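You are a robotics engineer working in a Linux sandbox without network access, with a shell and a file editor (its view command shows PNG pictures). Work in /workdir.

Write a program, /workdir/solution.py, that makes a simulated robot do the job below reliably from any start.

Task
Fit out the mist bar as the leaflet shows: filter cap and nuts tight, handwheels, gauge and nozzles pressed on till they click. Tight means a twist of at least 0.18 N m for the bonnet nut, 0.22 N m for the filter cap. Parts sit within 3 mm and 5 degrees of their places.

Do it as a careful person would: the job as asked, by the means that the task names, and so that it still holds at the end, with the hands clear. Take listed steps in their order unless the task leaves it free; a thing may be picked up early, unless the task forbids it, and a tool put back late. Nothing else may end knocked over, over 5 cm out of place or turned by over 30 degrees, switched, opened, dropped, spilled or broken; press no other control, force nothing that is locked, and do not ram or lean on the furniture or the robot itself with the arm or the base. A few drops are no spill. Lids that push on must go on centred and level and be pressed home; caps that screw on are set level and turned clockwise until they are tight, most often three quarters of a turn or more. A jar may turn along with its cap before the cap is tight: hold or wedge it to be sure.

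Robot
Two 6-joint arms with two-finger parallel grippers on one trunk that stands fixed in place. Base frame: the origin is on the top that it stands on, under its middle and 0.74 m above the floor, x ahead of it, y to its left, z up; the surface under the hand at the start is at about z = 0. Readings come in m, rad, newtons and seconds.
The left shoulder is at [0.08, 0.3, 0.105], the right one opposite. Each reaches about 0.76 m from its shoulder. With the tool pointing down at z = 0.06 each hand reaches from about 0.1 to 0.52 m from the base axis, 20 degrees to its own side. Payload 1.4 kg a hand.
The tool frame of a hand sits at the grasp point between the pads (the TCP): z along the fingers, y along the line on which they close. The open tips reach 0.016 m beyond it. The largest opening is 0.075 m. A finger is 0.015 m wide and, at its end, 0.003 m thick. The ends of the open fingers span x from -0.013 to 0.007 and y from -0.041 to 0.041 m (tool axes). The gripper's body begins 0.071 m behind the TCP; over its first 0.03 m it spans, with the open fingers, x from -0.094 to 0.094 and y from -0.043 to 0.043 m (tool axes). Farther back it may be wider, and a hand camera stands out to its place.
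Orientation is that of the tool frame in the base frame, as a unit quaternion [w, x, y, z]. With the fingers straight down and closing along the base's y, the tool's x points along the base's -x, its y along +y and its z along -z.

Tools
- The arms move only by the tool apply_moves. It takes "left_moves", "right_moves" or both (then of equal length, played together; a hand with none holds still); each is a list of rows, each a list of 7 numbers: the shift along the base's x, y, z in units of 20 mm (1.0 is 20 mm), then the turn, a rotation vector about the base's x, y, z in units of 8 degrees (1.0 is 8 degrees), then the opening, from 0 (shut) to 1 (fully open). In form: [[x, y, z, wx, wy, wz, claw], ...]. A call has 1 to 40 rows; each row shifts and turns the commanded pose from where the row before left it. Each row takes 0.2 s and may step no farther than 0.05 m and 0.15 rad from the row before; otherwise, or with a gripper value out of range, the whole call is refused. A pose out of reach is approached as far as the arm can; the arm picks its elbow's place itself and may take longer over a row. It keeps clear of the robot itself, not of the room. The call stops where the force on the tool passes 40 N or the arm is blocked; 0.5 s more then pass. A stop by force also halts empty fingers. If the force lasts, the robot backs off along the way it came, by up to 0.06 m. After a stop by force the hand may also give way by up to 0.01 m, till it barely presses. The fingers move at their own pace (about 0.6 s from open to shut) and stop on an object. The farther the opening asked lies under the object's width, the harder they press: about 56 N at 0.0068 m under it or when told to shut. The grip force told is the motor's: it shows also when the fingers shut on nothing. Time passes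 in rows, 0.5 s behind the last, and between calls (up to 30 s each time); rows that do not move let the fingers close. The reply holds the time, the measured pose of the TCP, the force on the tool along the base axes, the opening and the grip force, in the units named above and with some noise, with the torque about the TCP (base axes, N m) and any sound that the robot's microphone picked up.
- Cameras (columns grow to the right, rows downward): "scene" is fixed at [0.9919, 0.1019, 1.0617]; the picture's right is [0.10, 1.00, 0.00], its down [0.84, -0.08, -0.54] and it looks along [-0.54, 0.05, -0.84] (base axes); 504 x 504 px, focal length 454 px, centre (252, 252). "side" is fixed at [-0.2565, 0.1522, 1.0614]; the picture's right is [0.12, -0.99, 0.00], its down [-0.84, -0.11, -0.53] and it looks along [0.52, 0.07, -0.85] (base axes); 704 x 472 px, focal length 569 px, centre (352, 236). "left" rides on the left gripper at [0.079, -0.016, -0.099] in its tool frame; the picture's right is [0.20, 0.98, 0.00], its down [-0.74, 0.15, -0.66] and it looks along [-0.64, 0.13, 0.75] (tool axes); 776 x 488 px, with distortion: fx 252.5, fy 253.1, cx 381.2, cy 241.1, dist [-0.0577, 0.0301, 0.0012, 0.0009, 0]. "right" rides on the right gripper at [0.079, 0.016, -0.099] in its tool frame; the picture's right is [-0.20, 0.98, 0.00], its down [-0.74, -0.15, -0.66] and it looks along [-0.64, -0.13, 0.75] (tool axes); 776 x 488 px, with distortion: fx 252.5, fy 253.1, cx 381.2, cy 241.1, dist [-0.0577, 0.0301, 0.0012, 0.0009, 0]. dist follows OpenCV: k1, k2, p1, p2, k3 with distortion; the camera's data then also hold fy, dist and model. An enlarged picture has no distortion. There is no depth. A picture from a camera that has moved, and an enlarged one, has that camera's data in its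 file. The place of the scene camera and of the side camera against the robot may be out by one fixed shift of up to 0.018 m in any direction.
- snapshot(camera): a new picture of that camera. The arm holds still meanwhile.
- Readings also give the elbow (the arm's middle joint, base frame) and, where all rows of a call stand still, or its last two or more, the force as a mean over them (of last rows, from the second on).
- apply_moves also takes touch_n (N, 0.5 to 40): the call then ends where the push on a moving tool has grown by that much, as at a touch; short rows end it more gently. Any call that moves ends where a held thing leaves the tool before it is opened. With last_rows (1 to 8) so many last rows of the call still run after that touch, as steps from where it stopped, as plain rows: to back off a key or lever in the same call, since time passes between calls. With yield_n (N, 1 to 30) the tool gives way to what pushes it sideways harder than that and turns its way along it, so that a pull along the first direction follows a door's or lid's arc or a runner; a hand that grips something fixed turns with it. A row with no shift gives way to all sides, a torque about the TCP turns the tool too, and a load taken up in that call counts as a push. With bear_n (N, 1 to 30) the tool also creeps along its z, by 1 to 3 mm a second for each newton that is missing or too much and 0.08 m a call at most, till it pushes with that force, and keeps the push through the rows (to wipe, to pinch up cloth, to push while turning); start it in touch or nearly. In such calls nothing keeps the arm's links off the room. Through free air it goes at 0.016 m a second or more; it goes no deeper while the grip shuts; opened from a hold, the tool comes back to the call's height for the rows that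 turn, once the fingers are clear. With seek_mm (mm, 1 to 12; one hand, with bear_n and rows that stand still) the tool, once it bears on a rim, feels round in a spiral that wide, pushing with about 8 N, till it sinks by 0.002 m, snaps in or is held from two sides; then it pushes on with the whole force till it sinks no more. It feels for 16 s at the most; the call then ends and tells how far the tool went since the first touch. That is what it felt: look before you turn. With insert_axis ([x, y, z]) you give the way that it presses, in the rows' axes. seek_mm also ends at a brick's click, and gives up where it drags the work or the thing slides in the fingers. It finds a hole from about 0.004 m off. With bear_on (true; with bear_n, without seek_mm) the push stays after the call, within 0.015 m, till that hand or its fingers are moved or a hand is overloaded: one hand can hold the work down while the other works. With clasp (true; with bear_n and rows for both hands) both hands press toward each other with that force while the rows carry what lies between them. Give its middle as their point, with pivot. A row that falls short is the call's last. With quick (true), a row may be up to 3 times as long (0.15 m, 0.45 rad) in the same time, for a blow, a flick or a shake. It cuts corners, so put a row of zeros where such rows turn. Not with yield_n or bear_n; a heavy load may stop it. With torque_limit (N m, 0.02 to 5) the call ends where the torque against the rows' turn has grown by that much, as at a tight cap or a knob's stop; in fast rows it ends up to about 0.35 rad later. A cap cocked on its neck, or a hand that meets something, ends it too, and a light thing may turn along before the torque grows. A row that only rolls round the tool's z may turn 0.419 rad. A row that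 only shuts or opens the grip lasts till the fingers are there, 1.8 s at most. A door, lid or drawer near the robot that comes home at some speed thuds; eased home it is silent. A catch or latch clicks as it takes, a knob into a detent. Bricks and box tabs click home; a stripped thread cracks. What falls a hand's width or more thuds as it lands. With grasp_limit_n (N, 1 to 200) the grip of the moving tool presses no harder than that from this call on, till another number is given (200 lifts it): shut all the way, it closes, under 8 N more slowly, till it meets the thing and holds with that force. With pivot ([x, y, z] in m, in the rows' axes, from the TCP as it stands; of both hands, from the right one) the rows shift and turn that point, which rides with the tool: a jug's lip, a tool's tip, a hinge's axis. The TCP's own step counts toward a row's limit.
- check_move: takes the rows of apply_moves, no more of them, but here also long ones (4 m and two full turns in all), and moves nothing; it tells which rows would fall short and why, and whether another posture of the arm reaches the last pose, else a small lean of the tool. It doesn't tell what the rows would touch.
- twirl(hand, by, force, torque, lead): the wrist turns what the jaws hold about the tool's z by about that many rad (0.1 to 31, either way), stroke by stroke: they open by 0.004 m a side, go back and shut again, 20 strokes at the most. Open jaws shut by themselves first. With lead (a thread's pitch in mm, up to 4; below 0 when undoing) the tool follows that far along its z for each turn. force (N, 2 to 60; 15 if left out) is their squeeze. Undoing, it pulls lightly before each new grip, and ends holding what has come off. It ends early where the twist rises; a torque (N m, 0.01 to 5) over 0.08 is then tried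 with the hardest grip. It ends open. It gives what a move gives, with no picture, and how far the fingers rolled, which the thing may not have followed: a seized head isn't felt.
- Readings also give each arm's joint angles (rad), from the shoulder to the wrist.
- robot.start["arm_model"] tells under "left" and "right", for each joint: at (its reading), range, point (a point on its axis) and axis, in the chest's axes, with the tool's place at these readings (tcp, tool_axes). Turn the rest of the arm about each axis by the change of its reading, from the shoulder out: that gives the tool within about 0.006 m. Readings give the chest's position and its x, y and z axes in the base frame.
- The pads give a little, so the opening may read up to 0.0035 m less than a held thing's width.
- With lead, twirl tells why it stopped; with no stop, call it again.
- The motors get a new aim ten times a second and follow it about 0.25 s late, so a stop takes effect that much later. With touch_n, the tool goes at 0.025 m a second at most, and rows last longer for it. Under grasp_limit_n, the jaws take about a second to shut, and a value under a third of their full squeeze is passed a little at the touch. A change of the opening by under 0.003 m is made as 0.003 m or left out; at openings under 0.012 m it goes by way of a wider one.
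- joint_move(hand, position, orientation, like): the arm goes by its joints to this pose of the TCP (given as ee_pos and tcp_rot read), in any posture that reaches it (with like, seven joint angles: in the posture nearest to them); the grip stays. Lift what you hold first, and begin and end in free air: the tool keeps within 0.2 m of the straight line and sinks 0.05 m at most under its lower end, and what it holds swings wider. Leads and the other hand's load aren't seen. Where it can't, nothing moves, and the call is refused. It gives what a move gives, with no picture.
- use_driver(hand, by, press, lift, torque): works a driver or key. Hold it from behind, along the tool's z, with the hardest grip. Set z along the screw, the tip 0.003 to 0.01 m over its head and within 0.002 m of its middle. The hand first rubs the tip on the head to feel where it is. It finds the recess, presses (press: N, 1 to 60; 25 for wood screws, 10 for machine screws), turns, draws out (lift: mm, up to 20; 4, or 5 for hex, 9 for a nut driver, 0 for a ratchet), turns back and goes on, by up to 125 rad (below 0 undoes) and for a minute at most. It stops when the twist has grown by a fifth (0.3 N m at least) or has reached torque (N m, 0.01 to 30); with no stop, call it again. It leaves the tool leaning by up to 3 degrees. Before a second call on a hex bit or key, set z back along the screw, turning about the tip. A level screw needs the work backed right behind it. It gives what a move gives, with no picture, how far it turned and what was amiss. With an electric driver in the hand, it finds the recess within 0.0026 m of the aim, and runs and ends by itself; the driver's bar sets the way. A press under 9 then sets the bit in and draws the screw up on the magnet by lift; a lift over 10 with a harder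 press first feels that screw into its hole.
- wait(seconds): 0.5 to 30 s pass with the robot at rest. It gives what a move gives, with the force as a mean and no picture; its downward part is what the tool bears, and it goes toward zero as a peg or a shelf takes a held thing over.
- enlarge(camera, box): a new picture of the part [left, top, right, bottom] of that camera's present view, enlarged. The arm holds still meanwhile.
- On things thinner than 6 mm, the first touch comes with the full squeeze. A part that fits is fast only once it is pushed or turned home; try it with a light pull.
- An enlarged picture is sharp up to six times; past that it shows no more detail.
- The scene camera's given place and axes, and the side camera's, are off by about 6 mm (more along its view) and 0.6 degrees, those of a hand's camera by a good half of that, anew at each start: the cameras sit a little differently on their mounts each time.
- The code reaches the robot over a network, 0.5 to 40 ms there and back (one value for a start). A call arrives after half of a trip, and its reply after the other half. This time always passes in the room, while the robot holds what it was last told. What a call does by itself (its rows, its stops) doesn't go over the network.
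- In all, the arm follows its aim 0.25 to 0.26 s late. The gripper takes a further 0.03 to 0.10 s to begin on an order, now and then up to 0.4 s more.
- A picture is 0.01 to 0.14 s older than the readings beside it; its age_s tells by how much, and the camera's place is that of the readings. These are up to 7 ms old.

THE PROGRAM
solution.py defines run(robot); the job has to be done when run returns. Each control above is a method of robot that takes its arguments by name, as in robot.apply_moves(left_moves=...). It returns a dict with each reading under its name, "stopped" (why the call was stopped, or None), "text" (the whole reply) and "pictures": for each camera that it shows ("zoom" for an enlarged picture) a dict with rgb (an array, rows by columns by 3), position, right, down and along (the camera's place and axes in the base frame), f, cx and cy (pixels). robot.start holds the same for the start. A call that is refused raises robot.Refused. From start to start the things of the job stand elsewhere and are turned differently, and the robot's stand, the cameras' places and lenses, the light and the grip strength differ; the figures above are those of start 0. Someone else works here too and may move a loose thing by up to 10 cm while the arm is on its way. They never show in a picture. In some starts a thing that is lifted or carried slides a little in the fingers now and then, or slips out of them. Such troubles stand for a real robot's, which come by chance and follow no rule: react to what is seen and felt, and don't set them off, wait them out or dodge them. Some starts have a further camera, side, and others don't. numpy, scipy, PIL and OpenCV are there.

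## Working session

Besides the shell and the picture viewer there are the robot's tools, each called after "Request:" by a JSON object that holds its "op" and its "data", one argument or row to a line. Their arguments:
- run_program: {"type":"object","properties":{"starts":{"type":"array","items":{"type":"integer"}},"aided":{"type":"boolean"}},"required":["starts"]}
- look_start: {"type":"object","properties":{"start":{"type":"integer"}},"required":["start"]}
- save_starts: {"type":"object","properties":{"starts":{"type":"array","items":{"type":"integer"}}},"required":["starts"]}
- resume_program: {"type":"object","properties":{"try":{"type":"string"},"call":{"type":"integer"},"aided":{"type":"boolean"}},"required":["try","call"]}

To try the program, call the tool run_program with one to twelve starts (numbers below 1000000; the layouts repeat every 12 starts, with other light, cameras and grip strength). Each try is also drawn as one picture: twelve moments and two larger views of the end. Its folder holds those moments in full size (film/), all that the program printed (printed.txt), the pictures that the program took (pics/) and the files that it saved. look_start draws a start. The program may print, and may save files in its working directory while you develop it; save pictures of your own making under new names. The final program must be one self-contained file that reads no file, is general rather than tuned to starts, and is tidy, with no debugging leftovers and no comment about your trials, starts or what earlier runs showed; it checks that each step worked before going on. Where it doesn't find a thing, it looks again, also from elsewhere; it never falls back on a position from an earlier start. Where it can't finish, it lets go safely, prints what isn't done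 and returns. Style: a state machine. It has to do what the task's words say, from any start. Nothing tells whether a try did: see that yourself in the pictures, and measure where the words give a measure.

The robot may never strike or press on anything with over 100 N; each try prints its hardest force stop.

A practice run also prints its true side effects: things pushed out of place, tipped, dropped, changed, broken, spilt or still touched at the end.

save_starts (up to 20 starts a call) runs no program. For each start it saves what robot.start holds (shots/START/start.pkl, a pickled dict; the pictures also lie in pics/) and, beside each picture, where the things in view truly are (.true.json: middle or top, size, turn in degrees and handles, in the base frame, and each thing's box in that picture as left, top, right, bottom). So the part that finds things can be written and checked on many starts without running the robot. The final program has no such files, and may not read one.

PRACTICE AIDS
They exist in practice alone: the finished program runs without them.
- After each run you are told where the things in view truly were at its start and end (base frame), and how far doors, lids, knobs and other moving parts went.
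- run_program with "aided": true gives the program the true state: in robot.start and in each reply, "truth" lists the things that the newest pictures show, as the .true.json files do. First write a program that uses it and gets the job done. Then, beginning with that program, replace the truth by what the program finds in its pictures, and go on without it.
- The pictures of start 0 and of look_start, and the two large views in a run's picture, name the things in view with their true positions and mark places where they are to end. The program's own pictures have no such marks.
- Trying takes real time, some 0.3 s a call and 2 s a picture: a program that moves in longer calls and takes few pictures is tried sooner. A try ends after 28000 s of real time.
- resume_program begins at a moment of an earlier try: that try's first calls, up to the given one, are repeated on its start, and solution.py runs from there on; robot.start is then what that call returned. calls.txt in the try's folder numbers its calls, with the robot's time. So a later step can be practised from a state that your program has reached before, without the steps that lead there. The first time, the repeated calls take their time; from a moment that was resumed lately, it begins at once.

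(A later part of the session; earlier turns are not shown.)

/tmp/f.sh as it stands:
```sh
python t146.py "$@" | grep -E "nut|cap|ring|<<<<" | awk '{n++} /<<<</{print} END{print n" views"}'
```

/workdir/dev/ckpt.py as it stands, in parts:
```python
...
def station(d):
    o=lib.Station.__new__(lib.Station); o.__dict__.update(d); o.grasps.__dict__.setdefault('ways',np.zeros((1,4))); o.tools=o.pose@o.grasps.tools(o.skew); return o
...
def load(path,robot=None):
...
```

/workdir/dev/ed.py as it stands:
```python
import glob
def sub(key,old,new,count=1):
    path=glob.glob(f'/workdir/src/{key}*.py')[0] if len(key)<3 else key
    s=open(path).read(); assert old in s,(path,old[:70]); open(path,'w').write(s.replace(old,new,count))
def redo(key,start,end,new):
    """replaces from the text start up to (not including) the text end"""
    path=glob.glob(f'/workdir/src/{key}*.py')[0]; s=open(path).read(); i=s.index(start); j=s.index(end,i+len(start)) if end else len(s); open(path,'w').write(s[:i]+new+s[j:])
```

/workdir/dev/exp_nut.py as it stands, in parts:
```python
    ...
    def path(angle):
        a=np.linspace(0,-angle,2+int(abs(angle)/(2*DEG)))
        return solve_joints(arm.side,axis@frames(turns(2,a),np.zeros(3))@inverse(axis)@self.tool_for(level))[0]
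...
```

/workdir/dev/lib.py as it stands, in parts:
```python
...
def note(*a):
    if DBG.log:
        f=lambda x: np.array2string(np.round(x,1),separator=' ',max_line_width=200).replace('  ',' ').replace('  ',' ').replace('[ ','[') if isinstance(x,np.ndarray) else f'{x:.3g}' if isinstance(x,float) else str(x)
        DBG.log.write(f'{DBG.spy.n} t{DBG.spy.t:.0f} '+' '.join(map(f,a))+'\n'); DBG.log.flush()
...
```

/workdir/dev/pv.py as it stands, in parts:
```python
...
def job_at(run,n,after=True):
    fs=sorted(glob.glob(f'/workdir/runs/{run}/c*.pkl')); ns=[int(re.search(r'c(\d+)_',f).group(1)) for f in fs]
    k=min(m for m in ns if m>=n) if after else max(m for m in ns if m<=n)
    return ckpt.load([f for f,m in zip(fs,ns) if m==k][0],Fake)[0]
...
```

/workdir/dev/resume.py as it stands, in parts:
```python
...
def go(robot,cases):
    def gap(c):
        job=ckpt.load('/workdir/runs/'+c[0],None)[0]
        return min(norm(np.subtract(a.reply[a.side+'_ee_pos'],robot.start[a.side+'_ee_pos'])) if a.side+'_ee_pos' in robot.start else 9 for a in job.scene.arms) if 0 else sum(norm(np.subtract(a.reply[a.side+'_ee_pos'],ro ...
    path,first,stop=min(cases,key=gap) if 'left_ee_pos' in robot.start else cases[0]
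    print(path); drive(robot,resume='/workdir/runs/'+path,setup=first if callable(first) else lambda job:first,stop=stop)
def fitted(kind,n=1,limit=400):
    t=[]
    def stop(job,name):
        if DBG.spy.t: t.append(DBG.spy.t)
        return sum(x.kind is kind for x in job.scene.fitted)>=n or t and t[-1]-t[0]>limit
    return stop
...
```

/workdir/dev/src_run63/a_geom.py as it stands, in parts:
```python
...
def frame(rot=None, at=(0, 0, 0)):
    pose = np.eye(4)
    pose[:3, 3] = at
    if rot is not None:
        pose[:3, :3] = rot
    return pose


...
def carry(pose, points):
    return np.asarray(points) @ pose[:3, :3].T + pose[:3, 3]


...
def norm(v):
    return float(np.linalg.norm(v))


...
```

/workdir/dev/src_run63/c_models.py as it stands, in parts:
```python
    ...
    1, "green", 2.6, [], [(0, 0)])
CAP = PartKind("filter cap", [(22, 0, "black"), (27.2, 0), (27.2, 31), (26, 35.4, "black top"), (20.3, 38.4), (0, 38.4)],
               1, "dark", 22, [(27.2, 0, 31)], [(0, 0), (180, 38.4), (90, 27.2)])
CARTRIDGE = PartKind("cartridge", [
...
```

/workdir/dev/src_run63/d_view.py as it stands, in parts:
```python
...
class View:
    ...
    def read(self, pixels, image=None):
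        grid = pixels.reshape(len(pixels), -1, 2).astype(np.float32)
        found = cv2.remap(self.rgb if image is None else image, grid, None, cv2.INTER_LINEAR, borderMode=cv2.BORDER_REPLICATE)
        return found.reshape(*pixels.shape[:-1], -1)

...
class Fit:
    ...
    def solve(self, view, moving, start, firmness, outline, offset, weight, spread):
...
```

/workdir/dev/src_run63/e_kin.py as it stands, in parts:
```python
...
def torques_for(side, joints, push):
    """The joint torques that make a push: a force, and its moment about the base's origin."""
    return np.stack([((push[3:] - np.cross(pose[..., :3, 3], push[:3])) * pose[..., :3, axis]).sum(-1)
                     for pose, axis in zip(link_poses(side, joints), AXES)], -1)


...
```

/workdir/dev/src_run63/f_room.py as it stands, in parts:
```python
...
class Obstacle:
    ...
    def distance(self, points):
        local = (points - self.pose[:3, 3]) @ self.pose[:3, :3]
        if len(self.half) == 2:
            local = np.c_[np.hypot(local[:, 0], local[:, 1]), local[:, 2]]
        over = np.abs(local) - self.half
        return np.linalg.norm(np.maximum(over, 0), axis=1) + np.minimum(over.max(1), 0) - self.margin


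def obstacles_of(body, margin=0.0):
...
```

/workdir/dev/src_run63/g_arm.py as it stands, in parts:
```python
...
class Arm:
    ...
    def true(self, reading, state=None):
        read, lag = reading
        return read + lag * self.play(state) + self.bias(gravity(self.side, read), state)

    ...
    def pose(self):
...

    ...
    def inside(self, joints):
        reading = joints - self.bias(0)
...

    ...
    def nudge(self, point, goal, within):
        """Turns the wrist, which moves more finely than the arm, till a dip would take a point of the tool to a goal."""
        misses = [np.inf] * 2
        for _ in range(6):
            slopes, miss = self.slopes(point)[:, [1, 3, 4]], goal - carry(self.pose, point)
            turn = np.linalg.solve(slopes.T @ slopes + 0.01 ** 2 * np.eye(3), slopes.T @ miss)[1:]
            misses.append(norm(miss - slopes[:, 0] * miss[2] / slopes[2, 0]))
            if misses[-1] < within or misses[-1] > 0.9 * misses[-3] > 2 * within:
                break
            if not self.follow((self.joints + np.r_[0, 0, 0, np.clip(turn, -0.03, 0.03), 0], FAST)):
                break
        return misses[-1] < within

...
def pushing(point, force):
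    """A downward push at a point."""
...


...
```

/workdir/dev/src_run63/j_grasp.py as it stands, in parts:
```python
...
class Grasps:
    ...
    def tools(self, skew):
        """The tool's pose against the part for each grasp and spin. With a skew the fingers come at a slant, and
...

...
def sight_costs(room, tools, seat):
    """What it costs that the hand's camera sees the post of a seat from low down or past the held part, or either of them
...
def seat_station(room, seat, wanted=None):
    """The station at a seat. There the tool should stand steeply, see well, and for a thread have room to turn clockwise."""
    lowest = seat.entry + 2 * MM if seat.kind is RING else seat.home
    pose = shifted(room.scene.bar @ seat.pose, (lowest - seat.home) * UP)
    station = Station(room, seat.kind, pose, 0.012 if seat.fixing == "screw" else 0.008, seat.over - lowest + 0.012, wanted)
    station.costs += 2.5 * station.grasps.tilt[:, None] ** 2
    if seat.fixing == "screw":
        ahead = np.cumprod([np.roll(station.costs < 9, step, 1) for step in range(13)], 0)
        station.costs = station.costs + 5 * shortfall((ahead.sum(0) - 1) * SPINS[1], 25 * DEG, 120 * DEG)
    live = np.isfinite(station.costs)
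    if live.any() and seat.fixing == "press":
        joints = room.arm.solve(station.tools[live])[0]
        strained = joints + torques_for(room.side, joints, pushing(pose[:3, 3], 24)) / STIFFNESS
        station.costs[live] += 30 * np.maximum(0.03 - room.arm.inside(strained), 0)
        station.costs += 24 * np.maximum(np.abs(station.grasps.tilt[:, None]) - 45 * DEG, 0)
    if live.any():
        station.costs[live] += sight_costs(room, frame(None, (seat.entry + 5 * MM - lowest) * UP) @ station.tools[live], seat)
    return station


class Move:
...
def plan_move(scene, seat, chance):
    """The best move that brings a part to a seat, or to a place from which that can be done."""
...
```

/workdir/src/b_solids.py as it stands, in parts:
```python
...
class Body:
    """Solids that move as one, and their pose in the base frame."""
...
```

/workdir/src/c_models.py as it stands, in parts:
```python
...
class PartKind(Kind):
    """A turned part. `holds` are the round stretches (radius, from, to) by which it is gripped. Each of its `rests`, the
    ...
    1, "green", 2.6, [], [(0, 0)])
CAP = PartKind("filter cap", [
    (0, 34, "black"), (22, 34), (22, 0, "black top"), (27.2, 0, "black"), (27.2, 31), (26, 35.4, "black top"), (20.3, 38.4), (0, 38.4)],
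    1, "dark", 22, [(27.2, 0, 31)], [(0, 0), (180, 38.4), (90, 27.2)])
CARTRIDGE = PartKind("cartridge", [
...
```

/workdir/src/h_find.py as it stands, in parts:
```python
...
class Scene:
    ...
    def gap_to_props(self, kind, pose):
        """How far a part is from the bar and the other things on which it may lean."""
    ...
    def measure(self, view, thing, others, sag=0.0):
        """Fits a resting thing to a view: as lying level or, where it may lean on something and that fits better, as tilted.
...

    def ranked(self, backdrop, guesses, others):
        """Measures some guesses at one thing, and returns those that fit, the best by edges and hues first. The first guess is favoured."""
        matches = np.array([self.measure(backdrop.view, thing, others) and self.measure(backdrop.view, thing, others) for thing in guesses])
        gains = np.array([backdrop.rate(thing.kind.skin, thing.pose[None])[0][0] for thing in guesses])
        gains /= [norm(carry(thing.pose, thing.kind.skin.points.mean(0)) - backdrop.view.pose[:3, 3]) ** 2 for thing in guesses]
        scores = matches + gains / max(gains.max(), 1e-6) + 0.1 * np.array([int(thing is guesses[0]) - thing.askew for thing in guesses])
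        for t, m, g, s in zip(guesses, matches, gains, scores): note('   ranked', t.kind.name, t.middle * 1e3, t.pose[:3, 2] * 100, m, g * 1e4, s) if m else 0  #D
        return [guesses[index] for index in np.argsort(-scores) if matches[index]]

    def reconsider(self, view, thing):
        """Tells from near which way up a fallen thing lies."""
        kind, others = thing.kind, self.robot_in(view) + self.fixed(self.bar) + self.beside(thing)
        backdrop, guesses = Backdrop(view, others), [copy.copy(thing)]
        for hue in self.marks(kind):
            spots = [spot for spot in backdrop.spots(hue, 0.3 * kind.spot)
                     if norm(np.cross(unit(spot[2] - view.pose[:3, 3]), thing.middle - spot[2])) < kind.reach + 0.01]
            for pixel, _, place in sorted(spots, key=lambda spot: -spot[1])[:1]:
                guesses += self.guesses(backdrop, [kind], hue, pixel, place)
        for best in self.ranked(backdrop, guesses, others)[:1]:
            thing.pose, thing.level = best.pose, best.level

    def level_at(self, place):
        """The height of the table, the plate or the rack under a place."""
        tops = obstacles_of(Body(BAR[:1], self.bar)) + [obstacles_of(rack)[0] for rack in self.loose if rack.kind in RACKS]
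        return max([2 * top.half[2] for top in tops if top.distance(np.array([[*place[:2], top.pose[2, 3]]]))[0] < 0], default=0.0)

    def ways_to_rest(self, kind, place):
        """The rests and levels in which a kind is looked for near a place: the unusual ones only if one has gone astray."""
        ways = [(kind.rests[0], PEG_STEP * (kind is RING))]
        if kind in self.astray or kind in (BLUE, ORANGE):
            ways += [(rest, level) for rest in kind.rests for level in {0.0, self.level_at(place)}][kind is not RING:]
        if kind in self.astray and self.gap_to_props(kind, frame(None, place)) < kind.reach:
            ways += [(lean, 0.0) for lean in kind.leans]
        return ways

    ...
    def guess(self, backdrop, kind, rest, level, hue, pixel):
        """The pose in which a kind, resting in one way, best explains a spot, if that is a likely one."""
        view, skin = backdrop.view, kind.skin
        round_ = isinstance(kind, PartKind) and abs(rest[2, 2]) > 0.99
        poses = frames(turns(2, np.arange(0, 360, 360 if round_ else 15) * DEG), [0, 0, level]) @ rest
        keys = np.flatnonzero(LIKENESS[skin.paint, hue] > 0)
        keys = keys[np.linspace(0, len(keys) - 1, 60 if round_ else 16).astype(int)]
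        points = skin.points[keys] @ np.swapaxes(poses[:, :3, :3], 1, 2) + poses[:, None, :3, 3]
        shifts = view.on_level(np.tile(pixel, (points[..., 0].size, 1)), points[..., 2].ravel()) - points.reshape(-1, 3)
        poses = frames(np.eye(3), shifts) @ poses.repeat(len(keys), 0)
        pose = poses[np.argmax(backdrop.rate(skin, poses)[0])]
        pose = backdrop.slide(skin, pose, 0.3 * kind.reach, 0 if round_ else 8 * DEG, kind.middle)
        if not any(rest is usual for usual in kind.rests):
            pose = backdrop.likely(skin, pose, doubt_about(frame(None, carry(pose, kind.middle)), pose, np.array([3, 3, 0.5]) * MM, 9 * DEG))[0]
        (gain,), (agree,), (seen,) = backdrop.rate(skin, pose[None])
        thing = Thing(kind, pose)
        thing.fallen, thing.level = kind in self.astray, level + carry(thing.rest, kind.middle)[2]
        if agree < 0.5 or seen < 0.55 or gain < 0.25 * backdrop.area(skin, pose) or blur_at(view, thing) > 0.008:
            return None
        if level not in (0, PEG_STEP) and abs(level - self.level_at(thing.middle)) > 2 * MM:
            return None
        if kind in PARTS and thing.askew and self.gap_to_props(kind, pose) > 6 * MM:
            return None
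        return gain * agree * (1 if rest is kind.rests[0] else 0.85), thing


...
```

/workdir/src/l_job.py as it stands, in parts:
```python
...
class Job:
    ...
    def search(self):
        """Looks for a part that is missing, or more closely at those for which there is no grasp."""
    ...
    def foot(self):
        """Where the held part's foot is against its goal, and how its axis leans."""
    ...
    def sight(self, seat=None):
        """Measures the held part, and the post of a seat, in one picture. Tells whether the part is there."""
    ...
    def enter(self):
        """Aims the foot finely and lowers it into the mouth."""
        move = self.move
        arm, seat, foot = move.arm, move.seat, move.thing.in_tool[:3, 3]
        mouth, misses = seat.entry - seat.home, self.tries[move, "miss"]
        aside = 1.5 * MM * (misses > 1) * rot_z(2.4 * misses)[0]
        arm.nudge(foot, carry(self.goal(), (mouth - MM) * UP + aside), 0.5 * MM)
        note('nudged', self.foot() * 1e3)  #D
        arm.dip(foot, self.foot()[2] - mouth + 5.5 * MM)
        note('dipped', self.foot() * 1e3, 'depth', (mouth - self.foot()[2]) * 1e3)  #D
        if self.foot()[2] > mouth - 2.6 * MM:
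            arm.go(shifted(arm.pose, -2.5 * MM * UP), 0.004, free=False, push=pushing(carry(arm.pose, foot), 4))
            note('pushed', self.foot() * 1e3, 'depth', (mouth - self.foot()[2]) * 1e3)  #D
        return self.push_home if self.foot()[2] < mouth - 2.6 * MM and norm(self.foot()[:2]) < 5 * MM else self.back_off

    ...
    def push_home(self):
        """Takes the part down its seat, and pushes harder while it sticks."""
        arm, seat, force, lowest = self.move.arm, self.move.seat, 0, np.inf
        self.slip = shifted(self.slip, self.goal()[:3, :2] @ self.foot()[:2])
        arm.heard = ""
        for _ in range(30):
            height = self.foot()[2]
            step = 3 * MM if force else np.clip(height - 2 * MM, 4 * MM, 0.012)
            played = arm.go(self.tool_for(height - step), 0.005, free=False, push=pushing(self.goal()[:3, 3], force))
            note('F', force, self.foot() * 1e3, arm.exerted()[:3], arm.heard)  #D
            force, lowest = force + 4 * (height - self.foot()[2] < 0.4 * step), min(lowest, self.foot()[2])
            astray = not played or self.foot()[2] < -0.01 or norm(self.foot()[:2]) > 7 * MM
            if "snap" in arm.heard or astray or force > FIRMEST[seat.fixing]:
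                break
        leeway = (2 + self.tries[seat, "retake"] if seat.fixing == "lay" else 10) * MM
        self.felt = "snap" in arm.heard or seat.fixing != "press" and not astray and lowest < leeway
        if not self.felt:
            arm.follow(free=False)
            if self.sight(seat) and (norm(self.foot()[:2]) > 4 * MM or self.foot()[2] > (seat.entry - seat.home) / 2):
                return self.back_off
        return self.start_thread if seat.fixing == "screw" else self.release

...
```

```bash
cd /workdir/dev; python t147.py CAP 063_start100 063_start106 063_start107 063_start96; cp ../v/m.png ../v/m1.png; python t147.py RING 063_start98 063_start105 063_start102 063_start96; python - <<'EOF'
import cv2,numpy as np
cv2.imwrite('/workdir/v/m.png',np.vstack([cv2.imread('/workdir/v/m1.png'),cv2.imread('/workdir/v/m.png')]))
EOF
```

```text
-- 063_start100 154
   ranked filter cap [342.87 153.93  19.2 ] [ -0.02  -0.25 100.  ] 0.44 710.78 1.42
   ranked filter cap [341.63 155.99  19.2 ] [  0.28   0.25 100.  ] 0.41 673.49 1.25
   ranked filter cap [343.13 148.59  19.2 ] [  -0.2     0.07 -100.  ] 0.49 763.36 1.44
-- 063_start106 176
   ranked filter cap [  8.16 153.89  19.2 ] [  0.42   0.01 100.  ] 0.41 533.76 1.25
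   ranked filter cap [  6.7  152.73  19.2 ] [  -0.12   -0.08 -100.  ] 0.47 702.65 1.44
-- 063_start107 155
   ranked filter cap [   2.04 -143.7    19.2 ] [  -0.37    0.77 -100.  ] 0.43 496.62 1.19
-- 063_start96 160
   ranked filter cap [684.26 390.49  19.15] [  0.27  -0.31 100.  ] 0.79 724.22 1.49
   ranked filter cap [684.26 390.49  19.15] [  0.27  -0.31 100.  ] 0.79 724.23 1.39
   ranked filter cap [681.73 389.52  18.84] [  -0.27    0.03 -100.  ] 0.42 791.83 1.07
-- 063_start98 107
   ranked sealing ring [787.59 326.57  23.  ] [  0.65  -0.37 100.  ] 0.81 133.27 1.81
-- 063_start105 112
   ranked sealing ring [786.28 240.78  31.  ] [ 0.56  0.86 99.99] 0.6 98.36 1.54
   ranked sealing ring [793.88 252.39  23.01] [ -0.09  -0.42 100.  ] 0.61 116.59 1.61
   ranked sealing ring [786.25 240.8   30.99] [ 0.56  0.85 99.99] 0.59 104.56 1.49
   ranked sealing ring [790.5  247.27  23.05] [52.9  65.58 53.87] 0.58 56.79 0.97
-- 063_start102 106
   ranked sealing ring [457.42  65.1   23.  ] [  0.3   -0.41 100.  ] 0.48 127.32 1.48
-- 063_start96 121
   ranked sealing ring [746.64 312.8   30.35] [  0.16  -0.13 100.  ] 0.92 132.94 2.0
   ranked sealing ring [773.05 307.51  23.6 ] [ -0.56   0.14 100.  ] 0.76 28.39 0.97
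   ranked sealing ring [746.64 312.8   30.35] [  0.16  -0.13 100.  ] 0.92 135.38 1.92
```

View /workdir/v/m.png

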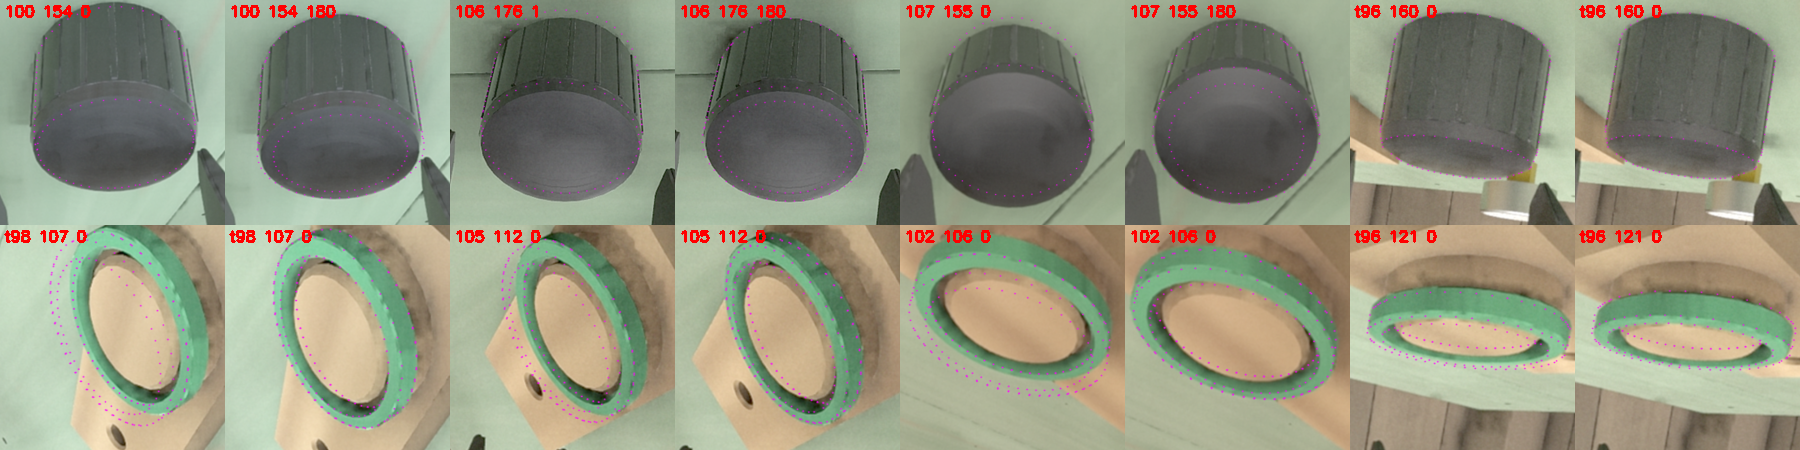

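```bash
cd /workdir/dev; grep -n "class Obstacle" -A32 ../src/f_room.py; cat > e1.py <<'EOF'
from ed import *
sub('c','''CAP = PartKind("filter cap", [
    (0, 34, "black"), (22, 34), (22, 0, "black top"), (27.2, 0, "black"), (27.2, 31), (26, 35.4, "black top"), (20.3, 38.4), (0, 38.4)],
    1, "dark", 22, [(27.2, 0, 31)], [(0, 0), (180, 38.4), (90, 27.2)])''','''CAP = PartKind("filter cap", [(22, 0, "black"), (27.2, 0), (27.2, 31), (26, 35.4, "black top"), (20.3, 38.4), (0, 38.4)],
               1, "dark", 22, [(27.2, 0, 31)], [(0, 0), (180, 38.4), (90, 27.2)])''')
redo('h','''    def level_at(self, place):''','''    def ways_to_rest''','''    def level_at(self, place):
        """The height of the table, the plate, the rack or the step of its peg under a place."""
        tops = obstacles_of(Body(BAR[:1], self.bar)) + [top for rack in self.loose if rack.kind in RACKS for top in obstacles_of(rack)[:2]]
        return max([top.pose[2, 3] + top.half[-1] for top in tops if top.distance(np.array([[*place[:2], top.pose[2, 3]]]))[0] < 0], default=0.0)

''')
sub('h','''        if level not in (0, PEG_STEP) and abs(level - self.level_at(thing.middle)) > 2 * MM:
''','''        usual = rest is kind.rests[0] and level == PEG_STEP * (kind is RING)
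        if not usual and not thing.askew and abs(level - self.level_at(thing.middle)) > 2 * MM:
''')
sub('h','''    def ranked(self, backdrop, guesses, others):''','''    def ranked(self, backdrop, guesses, others, sag=0.0):''')
sub('h','''[self.measure(backdrop.view, thing, others) and self.measure(backdrop.view, thing, others) for thing in guesses]''','''[self.measure(backdrop.view, thing, others, sag) and self.measure(backdrop.view, thing, others, sag) for thing in guesses]''')
sub('h','''self.ranked(backdrop, guesses, others)[:1]''','''self.ranked(backdrop, guesses, others, 4 * MM)[:1]''')
EOF
python e1.py; python - <<'EOF'
import glob,json
# do any nozzles stand upright at the start?
import collections
c=collections.Counter()
for f in glob.glob('/workdir/shots/*/pics/*scene*.true.json'):
    T=json.load(open(f)); T=T['things'] if isinstance(T,dict) else T
    for t in T:
        if 'nozzle' in t['name']: c[round((t.get('centre') or t.get('middle'))[2]*1e3)]+=1
print(c)
EOF
```

```text
54:class Obstacle:
55-    """A box (three half sizes) or a drum about its z (radius and half height), with a margin for doubt."""
56-
57-    def __init__(self, pose, half, margin=0.0):
58-        self.pose, self.half, self.margin = pose, np.array(half, float), margin
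59-        self.extent = np.abs(pose[:3, :3]) @ self.half[[0, -2, -1]] + margin
60-
61-    def distance(self, points):
62-        local = (points - self.pose[:3, 3]) @ self.pose[:3, :3]
63-        if len(self.half) == 2:
64-            local = np.c_[np.hypot(local[:, 0], local[:, 1]), local[:, 2]]
65-        over = np.abs(local) - self.half
66-        return np.linalg.norm(np.maximum(over, 0), axis=1) + np.minimum(over.max(1), 0) - self.margin
67-
68-
69-def obstacles_of(body, margin=0.0):
70-    found = []
71-    for solid in body.solids:
72-        pose = body.pose @ solid.pose
73-        if isinstance(solid, Hull):
74-            found.append(Obstacle(pose @ frame(None, solid.middle), np.ptp(solid.corners, axis=0) / 2, margin))
75-        else:
76-            found += [Obstacle(pose @ frame(None, (0, 0, (low + high) / 2)), (radius, (high - low) / 2), margin)
77-                      for radius, low, high in solid.drums]
78-    return found
79-
80-
81-def clearance(balls, obstacles, most=0.03):
82-    """The least distance between each set of balls and the obstacles, up to `most`."""
83-    flat = balls.reshape(-1, 4)
84-    least = np.full(len(flat), most)
85-    low, high = (flat[:, :3] - flat[:, 3:] - most).T.copy(), (flat[:, :3] + flat[:, 3:] + most).T.copy()
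86-    lowest, highest = low.min(1), high.max(1)
Counter({9: 34, 14: 1, 40: 1})
```

```bash
cd /workdir/dev; python - <<'EOF'
import glob,json
for f in glob.glob('/workdir/shots/*/pics/*scene*.true.json'):
    T=json.load(open(f)); T=T['things'] if isinstance(T,dict) else T
    for t in T:
        if 'nozzle' in t['name'] and t['centre'][2]>.012: print(f,t['name'],t['centre'],[(u['name'],u['centre']) for u in T if 'rack' in u['name'] or 'tray' in u['name'] or 'stand' in u['name']])
EOF
(sh /tmp/f.sh 063_start96 063_start97 063_start100 063_start101 063_start102 063_start103 > /tmp/a.txt 2>&1 &) ; sh /tmp/f.sh 063_start98 063_start99 063_start104 063_start105 063_start106 063_start107; sleep 15; cat /tmp/a.txt
```

```text
/workdir/shots/3/pics/000_scene.true.json blue mist nozzle [0.278, -0.413, 0.014] []
/workdir/shots/9/pics/000_scene.true.json orange mist nozzle [0.231, 0.018, 0.04] []
063_start104 1160 orange nozzle False True dt 1.0 ang 48 d 21.5 level 9.1 9.1 <<<<
063_start107 1076 handwheel False False dt 0.8 ang 0 d 11.9 level 18.8 7.5 <<<<
063_start107 1088 handwheel True True dt 0.9 ang 0 d 16.4 level 18.8 7.5 <<<<
063_start107 1142 handwheel True True dt 1.2 ang 90 d 11.5 level 19.0 7.5 <<<<
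063_start107 1146 handwheel True True dt 1.2 ang 90 d 0.8 level 19.0 18.8 <<<<
063_start107 1175 handwheel True True dt 0.2 ang 90 d 11.5 level 19.0 7.5 <<<<
063_start107 1181 handwheel True True dt 0.2 ang 180 d 11.6 level 19.0 7.5 <<<<
45 views
063_start100 1254 orange nozzle True True dt 0.8 ang 1 d 3.7 level 9.1 9.1 <<<<
40 views
```

```bash
cd /workdir/dev
cat > e1.py <<'EOF'
from ed import *
sub('h','''        thing.fallen, thing.level = kind in self.astray, level + carry(thing.rest, kind.middle)[2]
''','')
sub('h','''        usual = rest is kind.rests[0] and level == PEG_STEP * (kind is RING)
        if not usual and not thing.askew and abs(level - self.level_at(thing.middle)) > 2 * MM:
            return None
        if kind in PARTS and thing.askew and self.gap_to_props(kind, pose) > 6 * MM:
            return None
''','''        if rest is not kind.rests[0] or level != PEG_STEP * (kind is RING):
            top = self.level_at(thing.middle)
            if self.gap_to_props(kind, pose) > 6 * MM if thing.askew else abs(level - top) > 2 * MM:
                return None
            thing.level = top + carry(thing.rest, kind.middle)[2]
        thing.fallen = kind in self.astray
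''')
EOF
python e1.py; sed -n '/    def guess(self, backdrop/,/^def from_edge/p' ../src/h_find.py; grep -n "reconsider" ../src/*.py
```

```text
    def guess(self, backdrop, kind, rest, level, hue, pixel):
        """The pose in which a kind, resting in one way, best explains a spot, if that is a likely one."""
        view, skin = backdrop.view, kind.skin
        round_ = isinstance(kind, PartKind) and abs(rest[2, 2]) > 0.99
        poses = frames(turns(2, np.arange(0, 360, 360 if round_ else 15) * DEG), [0, 0, level]) @ rest
        keys = np.flatnonzero(LIKENESS[skin.paint, hue] > 0)
        keys = keys[np.linspace(0, len(keys) - 1, 60 if round_ else 16).astype(int)]
        points = skin.points[keys] @ np.swapaxes(poses[:, :3, :3], 1, 2) + poses[:, None, :3, 3]
        shifts = view.on_level(np.tile(pixel, (points[..., 0].size, 1)), points[..., 2].ravel()) - points.reshape(-1, 3)
        poses = frames(np.eye(3), shifts) @ poses.repeat(len(keys), 0)
        pose = poses[np.argmax(backdrop.rate(skin, poses)[0])]
        pose = backdrop.slide(skin, pose, 0.3 * kind.reach, 0 if round_ else 8 * DEG, kind.middle)
        if not any(rest is usual for usual in kind.rests):
            pose = backdrop.likely(skin, pose, doubt_about(frame(None, carry(pose, kind.middle)), pose, np.array([3, 3, 0.5]) * MM, 9 * DEG))[0]
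        (gain,), (agree,), (seen,) = backdrop.rate(skin, pose[None])
        thing = Thing(kind, pose)
        if agree < 0.5 or seen < 0.55 or gain < 0.25 * backdrop.area(skin, pose) or blur_at(view, thing) > 0.008:
            return None
        if rest is not kind.rests[0] or level != PEG_STEP * (kind is RING):
            top = self.level_at(thing.middle)
            if self.gap_to_props(kind, pose) > 6 * MM if thing.askew else abs(level - top) > 2 * MM:
                return None
            thing.level = top + carry(thing.rest, kind.middle)[2]
        thing.fallen = kind in self.astray
        return gain * agree * (1 if rest is kind.rests[0] else 0.85), thing


def from_edge(places):
../src/h_find.py:385:    def reconsider(self, view, thing):
../src/l_job.py:142:                scene.reconsider(view, thing)
```

```bash
cd /workdir/dev; (sh /tmp/f.sh 063_start107 063_start104 > /tmp/a.txt 2>&1 &) ; python t141.py GAUGE 063_start100:985:1080 058_start95:1069:1085 041_start30:0:0 2>&1 | tail -20; sleep 10; cat /tmp/a.txt
```

```text
063_start100 985 3.1 [(array([468., 211.,  30.]), array([ 0.08, -0.55, -0.83]), np.float64(2.0))]
063_start100 987 1.6 [(array([468., 213.,  30.]), array([ 0.05, -0.6 , -0.8 ]), np.float64(3.7))]
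063_start100 996 1.0 [(array([468., 209.,  30.]), array([ 0.02, -0.58, -0.81]), np.float64(3.5))]
063_start100 1005 0.8 [(array([470., 210.,  30.]), array([ 0.02, -0.59, -0.81]), np.float64(2.7))]
063_start100 1029 0.7 [(array([468., 213.,  29.]), array([ 0.01, -0.46, -0.89]), np.float64(2.9))]
058_start95 1071 1.1 [(array([ 168., -124.,   23.]), array([-0., -0.,  1.]), np.float64(2.1))]
058_start95 1075 1.1 [(array([ 163., -112.,   15.]), array([-0.25,  0.84,  0.48]), np.float64(3.4))]
058_start95 1081 0.9 [(array([ 171., -122.,   23.]), array([ 0., -0.,  1.]), np.float64(1.2))]
```

```bash
cd /workdir/dev; cat /tmp/a.txt; sed -n 1160,1208p ../runs/063_start107/log.txt | cut -c1-220
```

```text
1005 t2062 > grasp
1006 t2063 gap 36.3 width 38 force 59.7 [0.3 -0.1 0.3 -0.3 -0.5 0.6]
1008 t2066 held 1 0.61 80 [-1.5 0.2 1.1 -26.1 -10.6 15.2] False
1008 t2066 sight  
1008 t2066 > bring
1011 t2072 bar slip [-1. 0.7 -1. ]
1011 t2072 > align
1012 t2072 held 1 0.56 67 [0. 0.2 0. -7.8 3.3 4.3] False
1012 t2072 seat 0.6 90 [-0.8 1.2 0.7]
1012 t2072 sight [2.4 1.2 20.9 -10. -13.9] 
1014 t2075 held 1 0.55 68 [-0. 0. -0. -2.6 -0.5 1.5] False
1014 t2075 seat 0.64 96 [0.2 -0. -0.9]
1014 t2075 sight [0.7 0. 21.2 -8.7 -8.8] 
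1016 t2078 held 1 0.54 66 [-0. -0. 0. 0.8 -0.8 -0.4] False
1016 t2078 seat 0.63 95 [-0. -0. -0.1]
1016 t2078 sight [0.5 0. 21.1 -7.2 -9.7] 
1018 t2080 held 1 0.54 68 [-0.1 -0. 0.1 1.8 -1.6 -1. ] False
1018 t2080 seat 0.61 89 [-0.3 0.1 0.3]
1018 t2080 sight [-0.5 0.2 16.7 2.4 -10. ] 
1018 t2080 > enter
1023 t2087 nudged [-5. 0.8 68.8 -53.4 2.8]
1039 t2102    dip 64.4 left 2.46 gave -11.8 calls 15 lead -0.0257
1040 t2103 dipped [-1.3 0.4 6.9 58.7 -22.9] depth 3
1040 t2103 > push_home
1041 t2111 F 0 [-0.1 -0.3 7.3 0.2 1.5] [-25.4 37.3 -24.1] 
1042 t2113 F 4 [-0.1 -0.3 7.6 -1.2 1.9] [-11.5 17. -15.2] 
1043 t2115 F 8 [0.1 0.2 8.2 -3.3 -0.3] [-9. 13.4 -16.9] 
1044 t2117 F 12 [0.3 0.6 8.7 -5. -2.2] [-6.8 10.3 -19.3] 
1045 t2118 F 16 [-0.5 0.7 8.4 -1.6 -2.9] [-5.8 8.4 -22.2] 
1046 t2120 F 20 [-1.1 1.2 7.8 1.3 -5. ] [-6.7 9.4 -26.9] 
1047 t2122 F 24 [-4.2 2.2 1.8 22.8 -9.7] [-12. 17.3 -34.3] 
1048 t2124 F 24 [-5.3 2.5 -1.2 23.4 -9.8] [-15.3 22.6 -38.2] 
1049 t2127 F 24 [-5.7 2.5 -2. 18.8 -8.3] [-7.1 9.6 -31.6] 
1050 t2129 F 28 [-5.8 2.5 -5.8 21.8 -8.9] [-2.8 3.8 -30.9] 
1051 t2131 F 28 [-5.8 2.5 -7.1 19.7 -8.4] [-5.5 7.4 -34.1] 
1052 t2133 F 28 [-6. 2.6 -7.4 19. -8.2] [-6.1 8.4 -35. ] 
1053 t2136 F 32 [-10.4 5.2 -19.4 50.9 -22.6] [-4.7 6.8 -34.9] 
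1055 t2139 held 1 0.08 9 [-0.4 1.7 0.1 -18.9 -10.7 6.1] False
1055 t2139 seat 0.36 24 [-0.7 -2.7 0.3]
1055 t2139 sight [-8.3 7.5 -16.3 47.6 -14.6] 
1055 t2139 > release
1058 t2144 > inspect
1059 t2144 seat 0.53 56 [1.3 0.1 1.6]
1059 t2144 fitted 1 0.0399 5.1 [-0.8 -0.2 3.1 0.8 -8.9 0. ]
1059 t2144 fitted 4 0.0492 6.35 [-0. 0.1 3.9 -21.5 -49. 0.1]
1059 t2144 fitted 8 0.0616 7.77 [-0.2 0. 12.1 -88.3 -102.5 2.2]
1059 t2144 INSPECT handwheel felt False seen False [0. 0. 0.] [0. 0.] 
1059 t2144 > retake
1061 t2149 > lost
```

```bash
cd /workdir/dev; cat > t148.py <<'EOF'
"""lateral drift and lowest height in presses, with or without snap"""
import glob,re,numpy as np
ok=[];bad=[];nud=[]
for f in sorted(glob.glob('/workdir/runs/0[4-6]*/log.txt')):
    L=open(f,errors='ignore').read().splitlines(); kind=None; cur=[]
    for l in L:
        m=re.search(r' MOVE (.*?) \[',l)
        if m: kind=m.group(1)
        m=re.search(r' nudged \[(.*?)\]',l)
        if m: nud.append((float(m.group(1).split()[2])-{'handwheel':9.9,'gauge':15.2,'blue nozzle':14.4,'orange nozzle':14.4,'cartridge':25.2,'bonnet nut':29.7,'filter cap':13.7,'filter screen':45.5}.get(kind,0),kind,f.split('/')[-2],l.split()[0]))
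        m=re.search(r' F (\d+) \[(.*?)\] \[.*?\](.*)',l)
        if m: cur.append((int(m.group(1)),np.array(m.group(2).split(),float),'snap' in m.group(3)))
        elif cur and ' > ' in l:
            if kind in('handwheel','gauge','blue nozzle','orange nozzle'):
                lat=max(np.hypot(*c[1][:2]) for c in (cur[:-1] or cur)); (ok if cur[-1][2] else bad).append((round(lat,1),round(np.hypot(*cur[-1][1][:2]),1),round(cur[-1][1][2],1),cur[-1][0],kind,f.split('/')[-2],l.split()[0]))
            cur=[]
print(len(ok),len(bad)); print('ok lateral before the last step',np.percentile([o[0] for o in ok],[50,90,97,99,100])); print(sorted(ok)[-12:]); print('bad'); [print(b) for b in sorted(bad)]
print('nudged height',np.percentile([n[0] for n in nud],[0,1,50,90,99,100])); print(sorted(nud)[-12:])
EOF
python t148.py; cat /tmp/a.txt
```

```text
451 7
ok lateral before the last step [1.1  2.1  2.8  3.45 6.5 ]
[(np.float64(2.8), np.float64(3.3), np.float64(0.6), 16, 'orange nozzle', '041_start25', '1230'), (np.float64(2.9), np.float64(1.6), np.float64(-0.9), 12, 'orange nozzle', '063_start98', '1320'), (np.float64(2.9), np.float64(2.6), np.float64(0.9), 16, 'blue nozzle', '048_start58', '1098'), (np.float64(2.9), np.float64(2.9), np.float64(-1.8), 16, 'blue nozzle', '041_start29', '1109'), (np.float64(2.9), np.float64(3.4), np.float64(-1.5), 16, 'handwheel', '041_start24', '944'), (np.float64(2.9), np.float64(3.4), np.float64(1.9), 16, 'gauge', '058_start85', '1111'), (np.float64(3.1), np.float64(3.6), np.float64(1.2), 16, 'blue nozzle', '041_start25', '1305'), (np.float64(3.8), np.float64(4.5), np.float64(4.6), 16, 'orange nozzle', '041_start26', '1254'), (np.float64(4.5), np.float64(6.0), np.float64(-0.6), 16, 'orange nozzle', '045_start36', '1538'), (np.float64(4.5), np.float64(6.6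), np.float64(1.4), 16, 'orange nozzle', '058_start84', '1430'), (np.float64(5.9), np.float64(7.6), np.float64(3.1), 16, 'orange nozzle', '048_start48', '1346'), (np.float64(6.5), np.float64(5.8), np.float64(1.9), 20, 'blue nozzle', '058_start85', '1194')]
bad
(np.float64(0.4), np.float64(0.4), np.float64(3.4), 0, 'gauge', '062_start95', '1204')
(np.float64(0.6), np.float64(0.2), np.float64(2.4), 0, 'gauge', '062_start95', '1195')
(np.float64(3.2), np.float64(2.7), np.float64(0.4), 32, 'handwheel', '063_start107', '1343')
(np.float64(3.6), np.float64(2.0), np.float64(7.4), 32, 'orange nozzle', '041_start25', '1218')
(np.float64(3.6), np.float64(3.5), np.float64(-2.0), 32, 'gauge', '049_start48', '1267')
(np.float64(3.9), np.float64(3.2), np.float64(2.3), 32, 'gauge', '045_start43', '1127')
(np.float64(6.5), np.float64(11.6), np.float64(-19.4), 32, 'handwheel', '063_start107', '1055')
nudged height [-2.7    1.485  5.6    8.6   10.323 58.9  ]
[(10.299999999999999, 'orange nozzle', '063_start100', '1303'), (10.4, 'orange nozzle', '045_start41', '1320'), (10.4, 'orange nozzle', '063_start105', '1186'), (10.599999999999998, 'cartridge', '045_start41', '355'), (10.700000000000003, 'filter screen', '063_start96', '92'), (11.1, 'blue nozzle', '041_start31', '1176'), (11.4, 'orange nozzle', '048_start49', '1220'), (11.700000000000001, 'blue nozzle', '048_start55', '1129'), (12.999999999999998, 'orange nozzle', '063_start105', '1211'), (17.5, 'handwheel', '048_start59', '1031'), (17.9, 'handwheel', '048_start59', '1060'), (58.9, 'handwheel', '063_start107', '1023')]
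```

```bash
cd /workdir/dev; cat > e1.py <<'EOF'
from ed import *
sub('g','''        misses = [np.inf] * 2
        for _ in range(6):''','''        misses, start = [np.inf] * 2, self.joints
        for _ in range(6):''')
sub('g','''            if misses[-1] < within or misses[-1] > 0.9 * misses[-3] > 2 * within:
''','''            if misses[-1] < within or misses[-1] > 0.9 * misses[-3] > 2 * within or np.abs(self.joints - start)[:3].max() > 0.04:
''')
sub('l','''        note('nudged', self.foot() * 1e3)  #D
''','''        note('nudged', self.foot() * 1e3)  #D
        if self.foot()[2] > mouth + 0.02:
            return self.back_off
''')
sub('l','''            if self.sight(seat) and (norm(self.foot()[:2]) > 4 * MM or''','''            if (self.sight(seat) or astray) and (norm(self.foot()[:2]) > 4 * MM or''')
sub('j','''    live = np.isfinite(station.costs)
    if live.any() and seat.fixing == "press":
        joints = room.arm.solve(station.tools[live])[0]
        strained = joints + torques_for(room.side, joints, pushing(pose[:3, 3], 24)) / STIFFNESS
        station.costs[live] += 30 * np.maximum(0.03 - room.arm.inside(strained), 0)
        station.costs += 24 * np.maximum(np.abs(station.grasps.tilt[:, None]) - 45 * DEG, 0)
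    if live.any():
        station.costs[live] += sight_costs(room, frame(None, (seat.entry + 5 * MM - lowest) * UP) @ station.tools[live], seat)
    return station
''','''    live = np.isfinite(station.costs)
    if live.any():
        entering = frame(None, (seat.entry + 5 * MM - lowest) * UP) @ station.tools[live]
        station.costs[live] += sight_costs(room, entering, seat) + np.interp(room.arm.solve(entering)[0][:, 2], (0.45, 0.7, 0.9), (5, 1.5, 0))
    if live.any() and seat.fixing == "press":
        joints = room.arm.solve(station.tools[live])[0]
        strained = joints + torques_for(room.side, joints, pushing(pose[:3, 3], 24)) / STIFFNESS
        station.costs[live] += 30 * np.maximum(0.03 - room.arm.inside(strained), 0)
        station.costs += 24 * np.maximum(np.abs(station.grasps.tilt[:, None]) - 45 * DEG, 0)
    return station
''')
sub('j','''There the tool should stand steeply, see well, and for a thread have room to turn clockwise."""''','''There the elbow should be bent, and the tool should stand steeply, see well, and for a thread
    have room to turn clockwise."""''')
EOF
python e1.py; cat t135.py; cat t140.py | head -30; pgrep -af t146; (sh /tmp/f.sh 063_start107 > /tmp/a.txt 2>&1 &) ; python t135.py 063_start107:988; sleep 25; cat /tmp/a.txt
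```

```text
"""plan at a checkpoint: t135.py RUN call"""
from pv import *
import time
for a in sys.argv[1:]:
    run,n=a.split(':'); job=job_at(run,int(n)); sc=job.scene
    for arm in sc.arms: arm.failures=[]
    for k in range(3):
        t=time.time(); m=plan_move(sc,job.seat,job.chance)
        if m is None: print(run,None); break
        tool=m.pick.tool(m.grasp); room=Room(sc,m.arm,[m.thing]); q=m.arm.solve(tool)[0]
        print(run,m.thing.kind.name,(m.thing.middle*1e3).round(),m.arm.side,'tilt',round(m.pick.grasps.tilt[m.grasp]/DEG),'h',(m.pick.grasps.pinch[m.grasp]*1e3).round(),'skew',round(m.pick.skew/DEG),'open',round(m.pick.opening*1e3,1),'cost',round(m.cost,1),'seat' if m.seat else 'table','self',round(1e3*room.from_robot(q[None],hand_balls(m.arm.side,m.pick.opening),room.other_parked)[0],1),round(time.time()-t,1),'s')
        m.arm.failures.append((tool,8))
"""elbow angle at each 'enter' against how the nudge went"""
import pickle,sys,glob,re,numpy as np
rows=[]
for d in sorted(sum([glob.glob(f'/workdir/runs/{r}_start*') for r in sys.argv[1:]],[])):
    try: L=pickle.load(open(d+'/log.pkl','rb'))['log']; T=open(d+'/log.txt',errors='ignore').read().splitlines()
    except Exception as e: continue
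    by={e['n']:e for e in L}; side=kind=None; k=0
    for i,l in enumerate(T):
        m=re.match(r'(\d+) t\S+ MOVE (\D+) \[.*\] (left|right) ',l)
        if m: kind,side=m[2],m[3]; k=0
        m=re.match(r'(\d+) t\S+ > enter',l)
        if m:
            n=int(m[1]); k+=1
            while n>0 and side+'_joint angles' not in by.get(n,{'r':{}})['r']: n-=1
            if n==0: continue
            q=by[n]['r'][side+'_joint angles']
            nxt=[x for x in T[i+1:i+8] if '> ' in x][:1]
            nud=[x for x in T[i+1:i+4] if 'nudged' in x][:1]
            rows.append((q[3],d[-12:],n,kind,side,k,nud[0].split('nudged')[1] if nud else '',nxt[0].split('>')[1] if nxt else ''))
rows.sort(); print(len(rows))
for r in rows[:28]: print(*r)
q=np.array([r[0] for r in rows]); ok=np.array(['push_home' in r[-1] for r in rows])
for a,b in zip([0,.7,.8,.9,1,1.2,1.5,2],[.7,.8,.9,1,1.2,1.5,2,4]): s=(q>=a)&(q<b); print(a,b,s.sum(),ok[s].mean() if s.any() else '')
063_start107 handwheel [141. 203.   7.] right tilt -38 h [ 0.  0. 13.] skew 0 open 51.0 cost 10.9 seat self 17.8 1.1 s
063_start107 handwheel [141. 203.   7.] left tilt 0 h [ 0.  0. 13.] skew 0 open 51.0 cost 5.8 table self 18.6 1.2 s
063_start107 handwheel [141. 203.   7.] left tilt -15 h [ 0.  0. 13.] skew 0 open 51.0 cost 6.6 table self 16.0 1.2 s
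```

```bash
cd /workdir/dev; python t135.py 063_start107:989; sleep 5; cat /tmp/a.txt; pgrep -af t146; ls ../runs/063_start107 | grep -E "c09[89]|c10[0-7]"; ls ../runs/063_start100 | grep -E "c09[6-9]"
```

```text
063_start107 handwheel [141. 203.   7.] left tilt 30 h [ 0.  0. 13.] skew 0 open 51.0 cost 3.3 seat self 8.6 1.1 s
063_start107 handwheel [141. 203.   7.] left tilt 0 h [ 0.  0. 13.] skew 0 open 51.0 cost 5.8 table self 18.6 1.2 s
063_start107 handwheel [141. 203.   7.] left tilt -15 h [ 0.  0. 13.] skew 0 open 51.0 cost 6.6 table self 16.0 1.4 s
c0984_release.pkl
c0987_inspect.pkl
c0988_accept.pkl
c0988_approach.pkl
c0988_choose.pkl
c0993_aim.pkl
c0995_reach.pkl
c1005_grasp.pkl
c1008_bring.pkl
c1011_align.pkl
c1018_enter.pkl
c1040_push_home.pkl
c1055_release.pkl
c1058_inspect.pkl
c1059_retake.pkl
c1061_lost.pkl
c1069_choose.pkl
c1069_search.pkl
c1072_approach.pkl
c1072_choose.pkl
c1075_aim.pkl
c1076_look_back.pkl
c0961_release.pkl
c0964_inspect.pkl
c0965_accept.pkl
c0965_approach.pkl
c0965_choose.pkl
c0969_aim.pkl
c0970_reach.pkl
c0975_grasp.pkl
c0978_bring.pkl
c0979_lost.pkl
c0988_choose.pkl
c0988_search.pkl
c0990_choose.pkl
c0990_search.pkl
c0992_choose.pkl
c0992_search.pkl
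c0994_choose.pkl
c0994_search.pkl
c0996_choose.pkl
c0996_search.pkl
c0999_choose.pkl
c0999_search.pkl
```

```bash
cd /workdir/dev; cat > t149.py <<'EOF'
from pv import *
job=job_at('063_start107',993); m=job.move; sc=job.scene
def show(m):
    g=m.grasp; c=m.put.costs[g]; seat=m.seat
    for s in np.argsort(c)[:5]:
        t=frame(None,(seat.entry+5*MM-seat.home)*UP)@m.put.tools[g,s]; print(s,round(c[s],2),m.arm.solve(t)[0].round(2))
show(m); print(); show(plan_move(sc,job.seat,job.chance))
j=job_at('063_start107',1018); print(j.move.arm.joints.round(2))
EOF
python t149.py; cat /tmp/a.txt
```

```text
27 0.82 [-1.05  0.84  0.67  1.17  0.25  0.46]
30 0.82 [-1.1   0.76  0.82  1.04 -0.02 -0.04]
29 0.82 [-1.08  0.77  0.81  1.05  0.07  0.12]
28 0.82 [-1.06  0.79  0.76  1.09  0.16  0.29]
32 0.82 [-1.13  0.82  0.72  1.12 -0.21 -0.38]

30 1.45 [-1.1   0.76  0.82  1.04 -0.02 -0.04]
29 1.51 [-1.08  0.77  0.81  1.05  0.07  0.12]
31 1.66 [-1.11  0.78  0.79  1.06 -0.12 -0.21]
28 1.86 [-1.06  0.79  0.76  1.09  0.16  0.29]
32 2.17 [-1.13  0.82  0.72  1.12 -0.21 -0.38]
[-1.03  0.85  0.65  1.2   0.29  0.46]
063_start107 1076 handwheel False False dt 0.7 ang 0 d 3.8 level 18.8 18.8 <<<<
063_start107 1142 handwheel True True dt 1.1 ang 90 d 0.7 level 19.0 18.8 <<<<
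063_start107 1146 handwheel True True dt 1.2 ang 90 d 0.8 level 19.0 18.8 <<<<
063_start107 1175 handwheel True True dt 0.2 ang 90 d 11.5 level 19.0 7.5 <<<<
063_start107 1181 handwheel True True dt 0.2 ang 180 d 11.6 level 19.0 7.5 <<<<
11 views
```

```bash
cd /workdir
cat > solution.py <<'EOF'
import sys; sys.path.insert(0,'/workdir/dev')
from resume import *
def fix(first):
    def setup(job):
        for t in job.scene.loose+[job.move.thing]: t.fallen=False
        return first
    return setup
def run(robot):
    job=ckpt.load('/workdir/runs/063_start100/c0979_lost.pkl',None)[0]
    go(robot,[('063_start100/c0979_lost.pkl',fix(None),fitted(GAUGE,1,700))])
EOF
python -c "import solution"
```

```text
(no output)
```

Request:
{"op": "resume_program", "data": {
  "try": "063_start100",
  "call": 979,
  "aided": true
}}

```text
start 100: the program ran to its end; ended at 2071 s after 78 calls; force stops 0; side effects: none; picture: runs/064_start100/film.png
truly, at the start (base frame, m): valve cartridge middle [0.202, -0.336, 0.029], turned 117.0 degrees; valve cartridge middle [0.501, -0.397, 0.029], turned -178.0 degrees; valve cartridge middle [0.535, -0.657, 0.029], turned 101.0 degrees; valve cartridge middle [0.301, -0.402, 0.029], turned 169.0 degrees; filter screen middle [0.413, 0.181, 0.031], turned 62.0 degrees; sealing ring middle [0.489, 0.089, 0.031], turned -86.0 degrees; bonnet nut middle [0.143, -0.137, 0.008], turned 55.0 degrees; red handwheel middle [0.393, 0.063, 0.008], turned -86.0 degrees; blue mist nozzle middle [0.506, -0.546, 0.009], turned -3.0 degrees; bonnet nut middle [0.494, -0.301, 0.008], turned 102.0 degrees; red handwheel middle [0.252, -0.146, 0.008], turned -125.0 degrees; orange mist nozzle middle [0.546, -0.707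, 0.009], turned 1.0 degrees; bonnet nut middle [0.126, -0.425, 0.008], turned -139.0 degrees; red handwheel middle [0.135, 0.032, 0.008], turned 37.0 degrees; orange mist nozzle middle [0.546, -0.538, 0.009], turned 85.0 degrees; bonnet nut middle [0.266, -0.531, 0.008], turned -1.0 degrees
truly, at the end (base frame, m): valve cartridge middle [0.35, -0.19, 0.069], turned -24.0 degrees; valve cartridge middle [0.35, -0.26, 0.069], turned -99.0 degrees; valve cartridge middle [0.35, -0.33, 0.069], turned 179.0 degrees; valve cartridge middle [0.35, -0.4, 0.069], turned 0.0 degrees; filter screen middle [0.35, -0.054, 0.071], turned -69.0 degrees; sealing ring middle [0.35, -0.056, 0.069], turned -83.0 degrees; bonnet nut middle [0.35, -0.26, 0.065], turned 68.0 degrees; red handwheel middle [0.35, -0.4, 0.096], turned 42.0 degrees; blue mist nozzle middle [0.506, -0.546, 0.009], turned -3.0 degrees; bonnet nut middle [0.35, -0.19, 0.065], turned 124.0 degrees; red handwheel middle [0.35, -0.33, 0.096], turned 156.0 degrees; orange mist nozzle middle [0.546, -0.707, 0.009], turned 1.0 degrees; bonnet nut middle [0.35, -0.33, 0.065], turned -45.0 degrees; red handwheel middle [0.35, -0.19, 0.096], turned 78.0 degrees; orange mist nozzle middle [0.546, -0.538, 0.009], turned 85.0 degrees; bonnet nut middle [0.35, -0.4, 0.065], turned -120.0 degrees
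063_start100/c0979_lost.pkl
```

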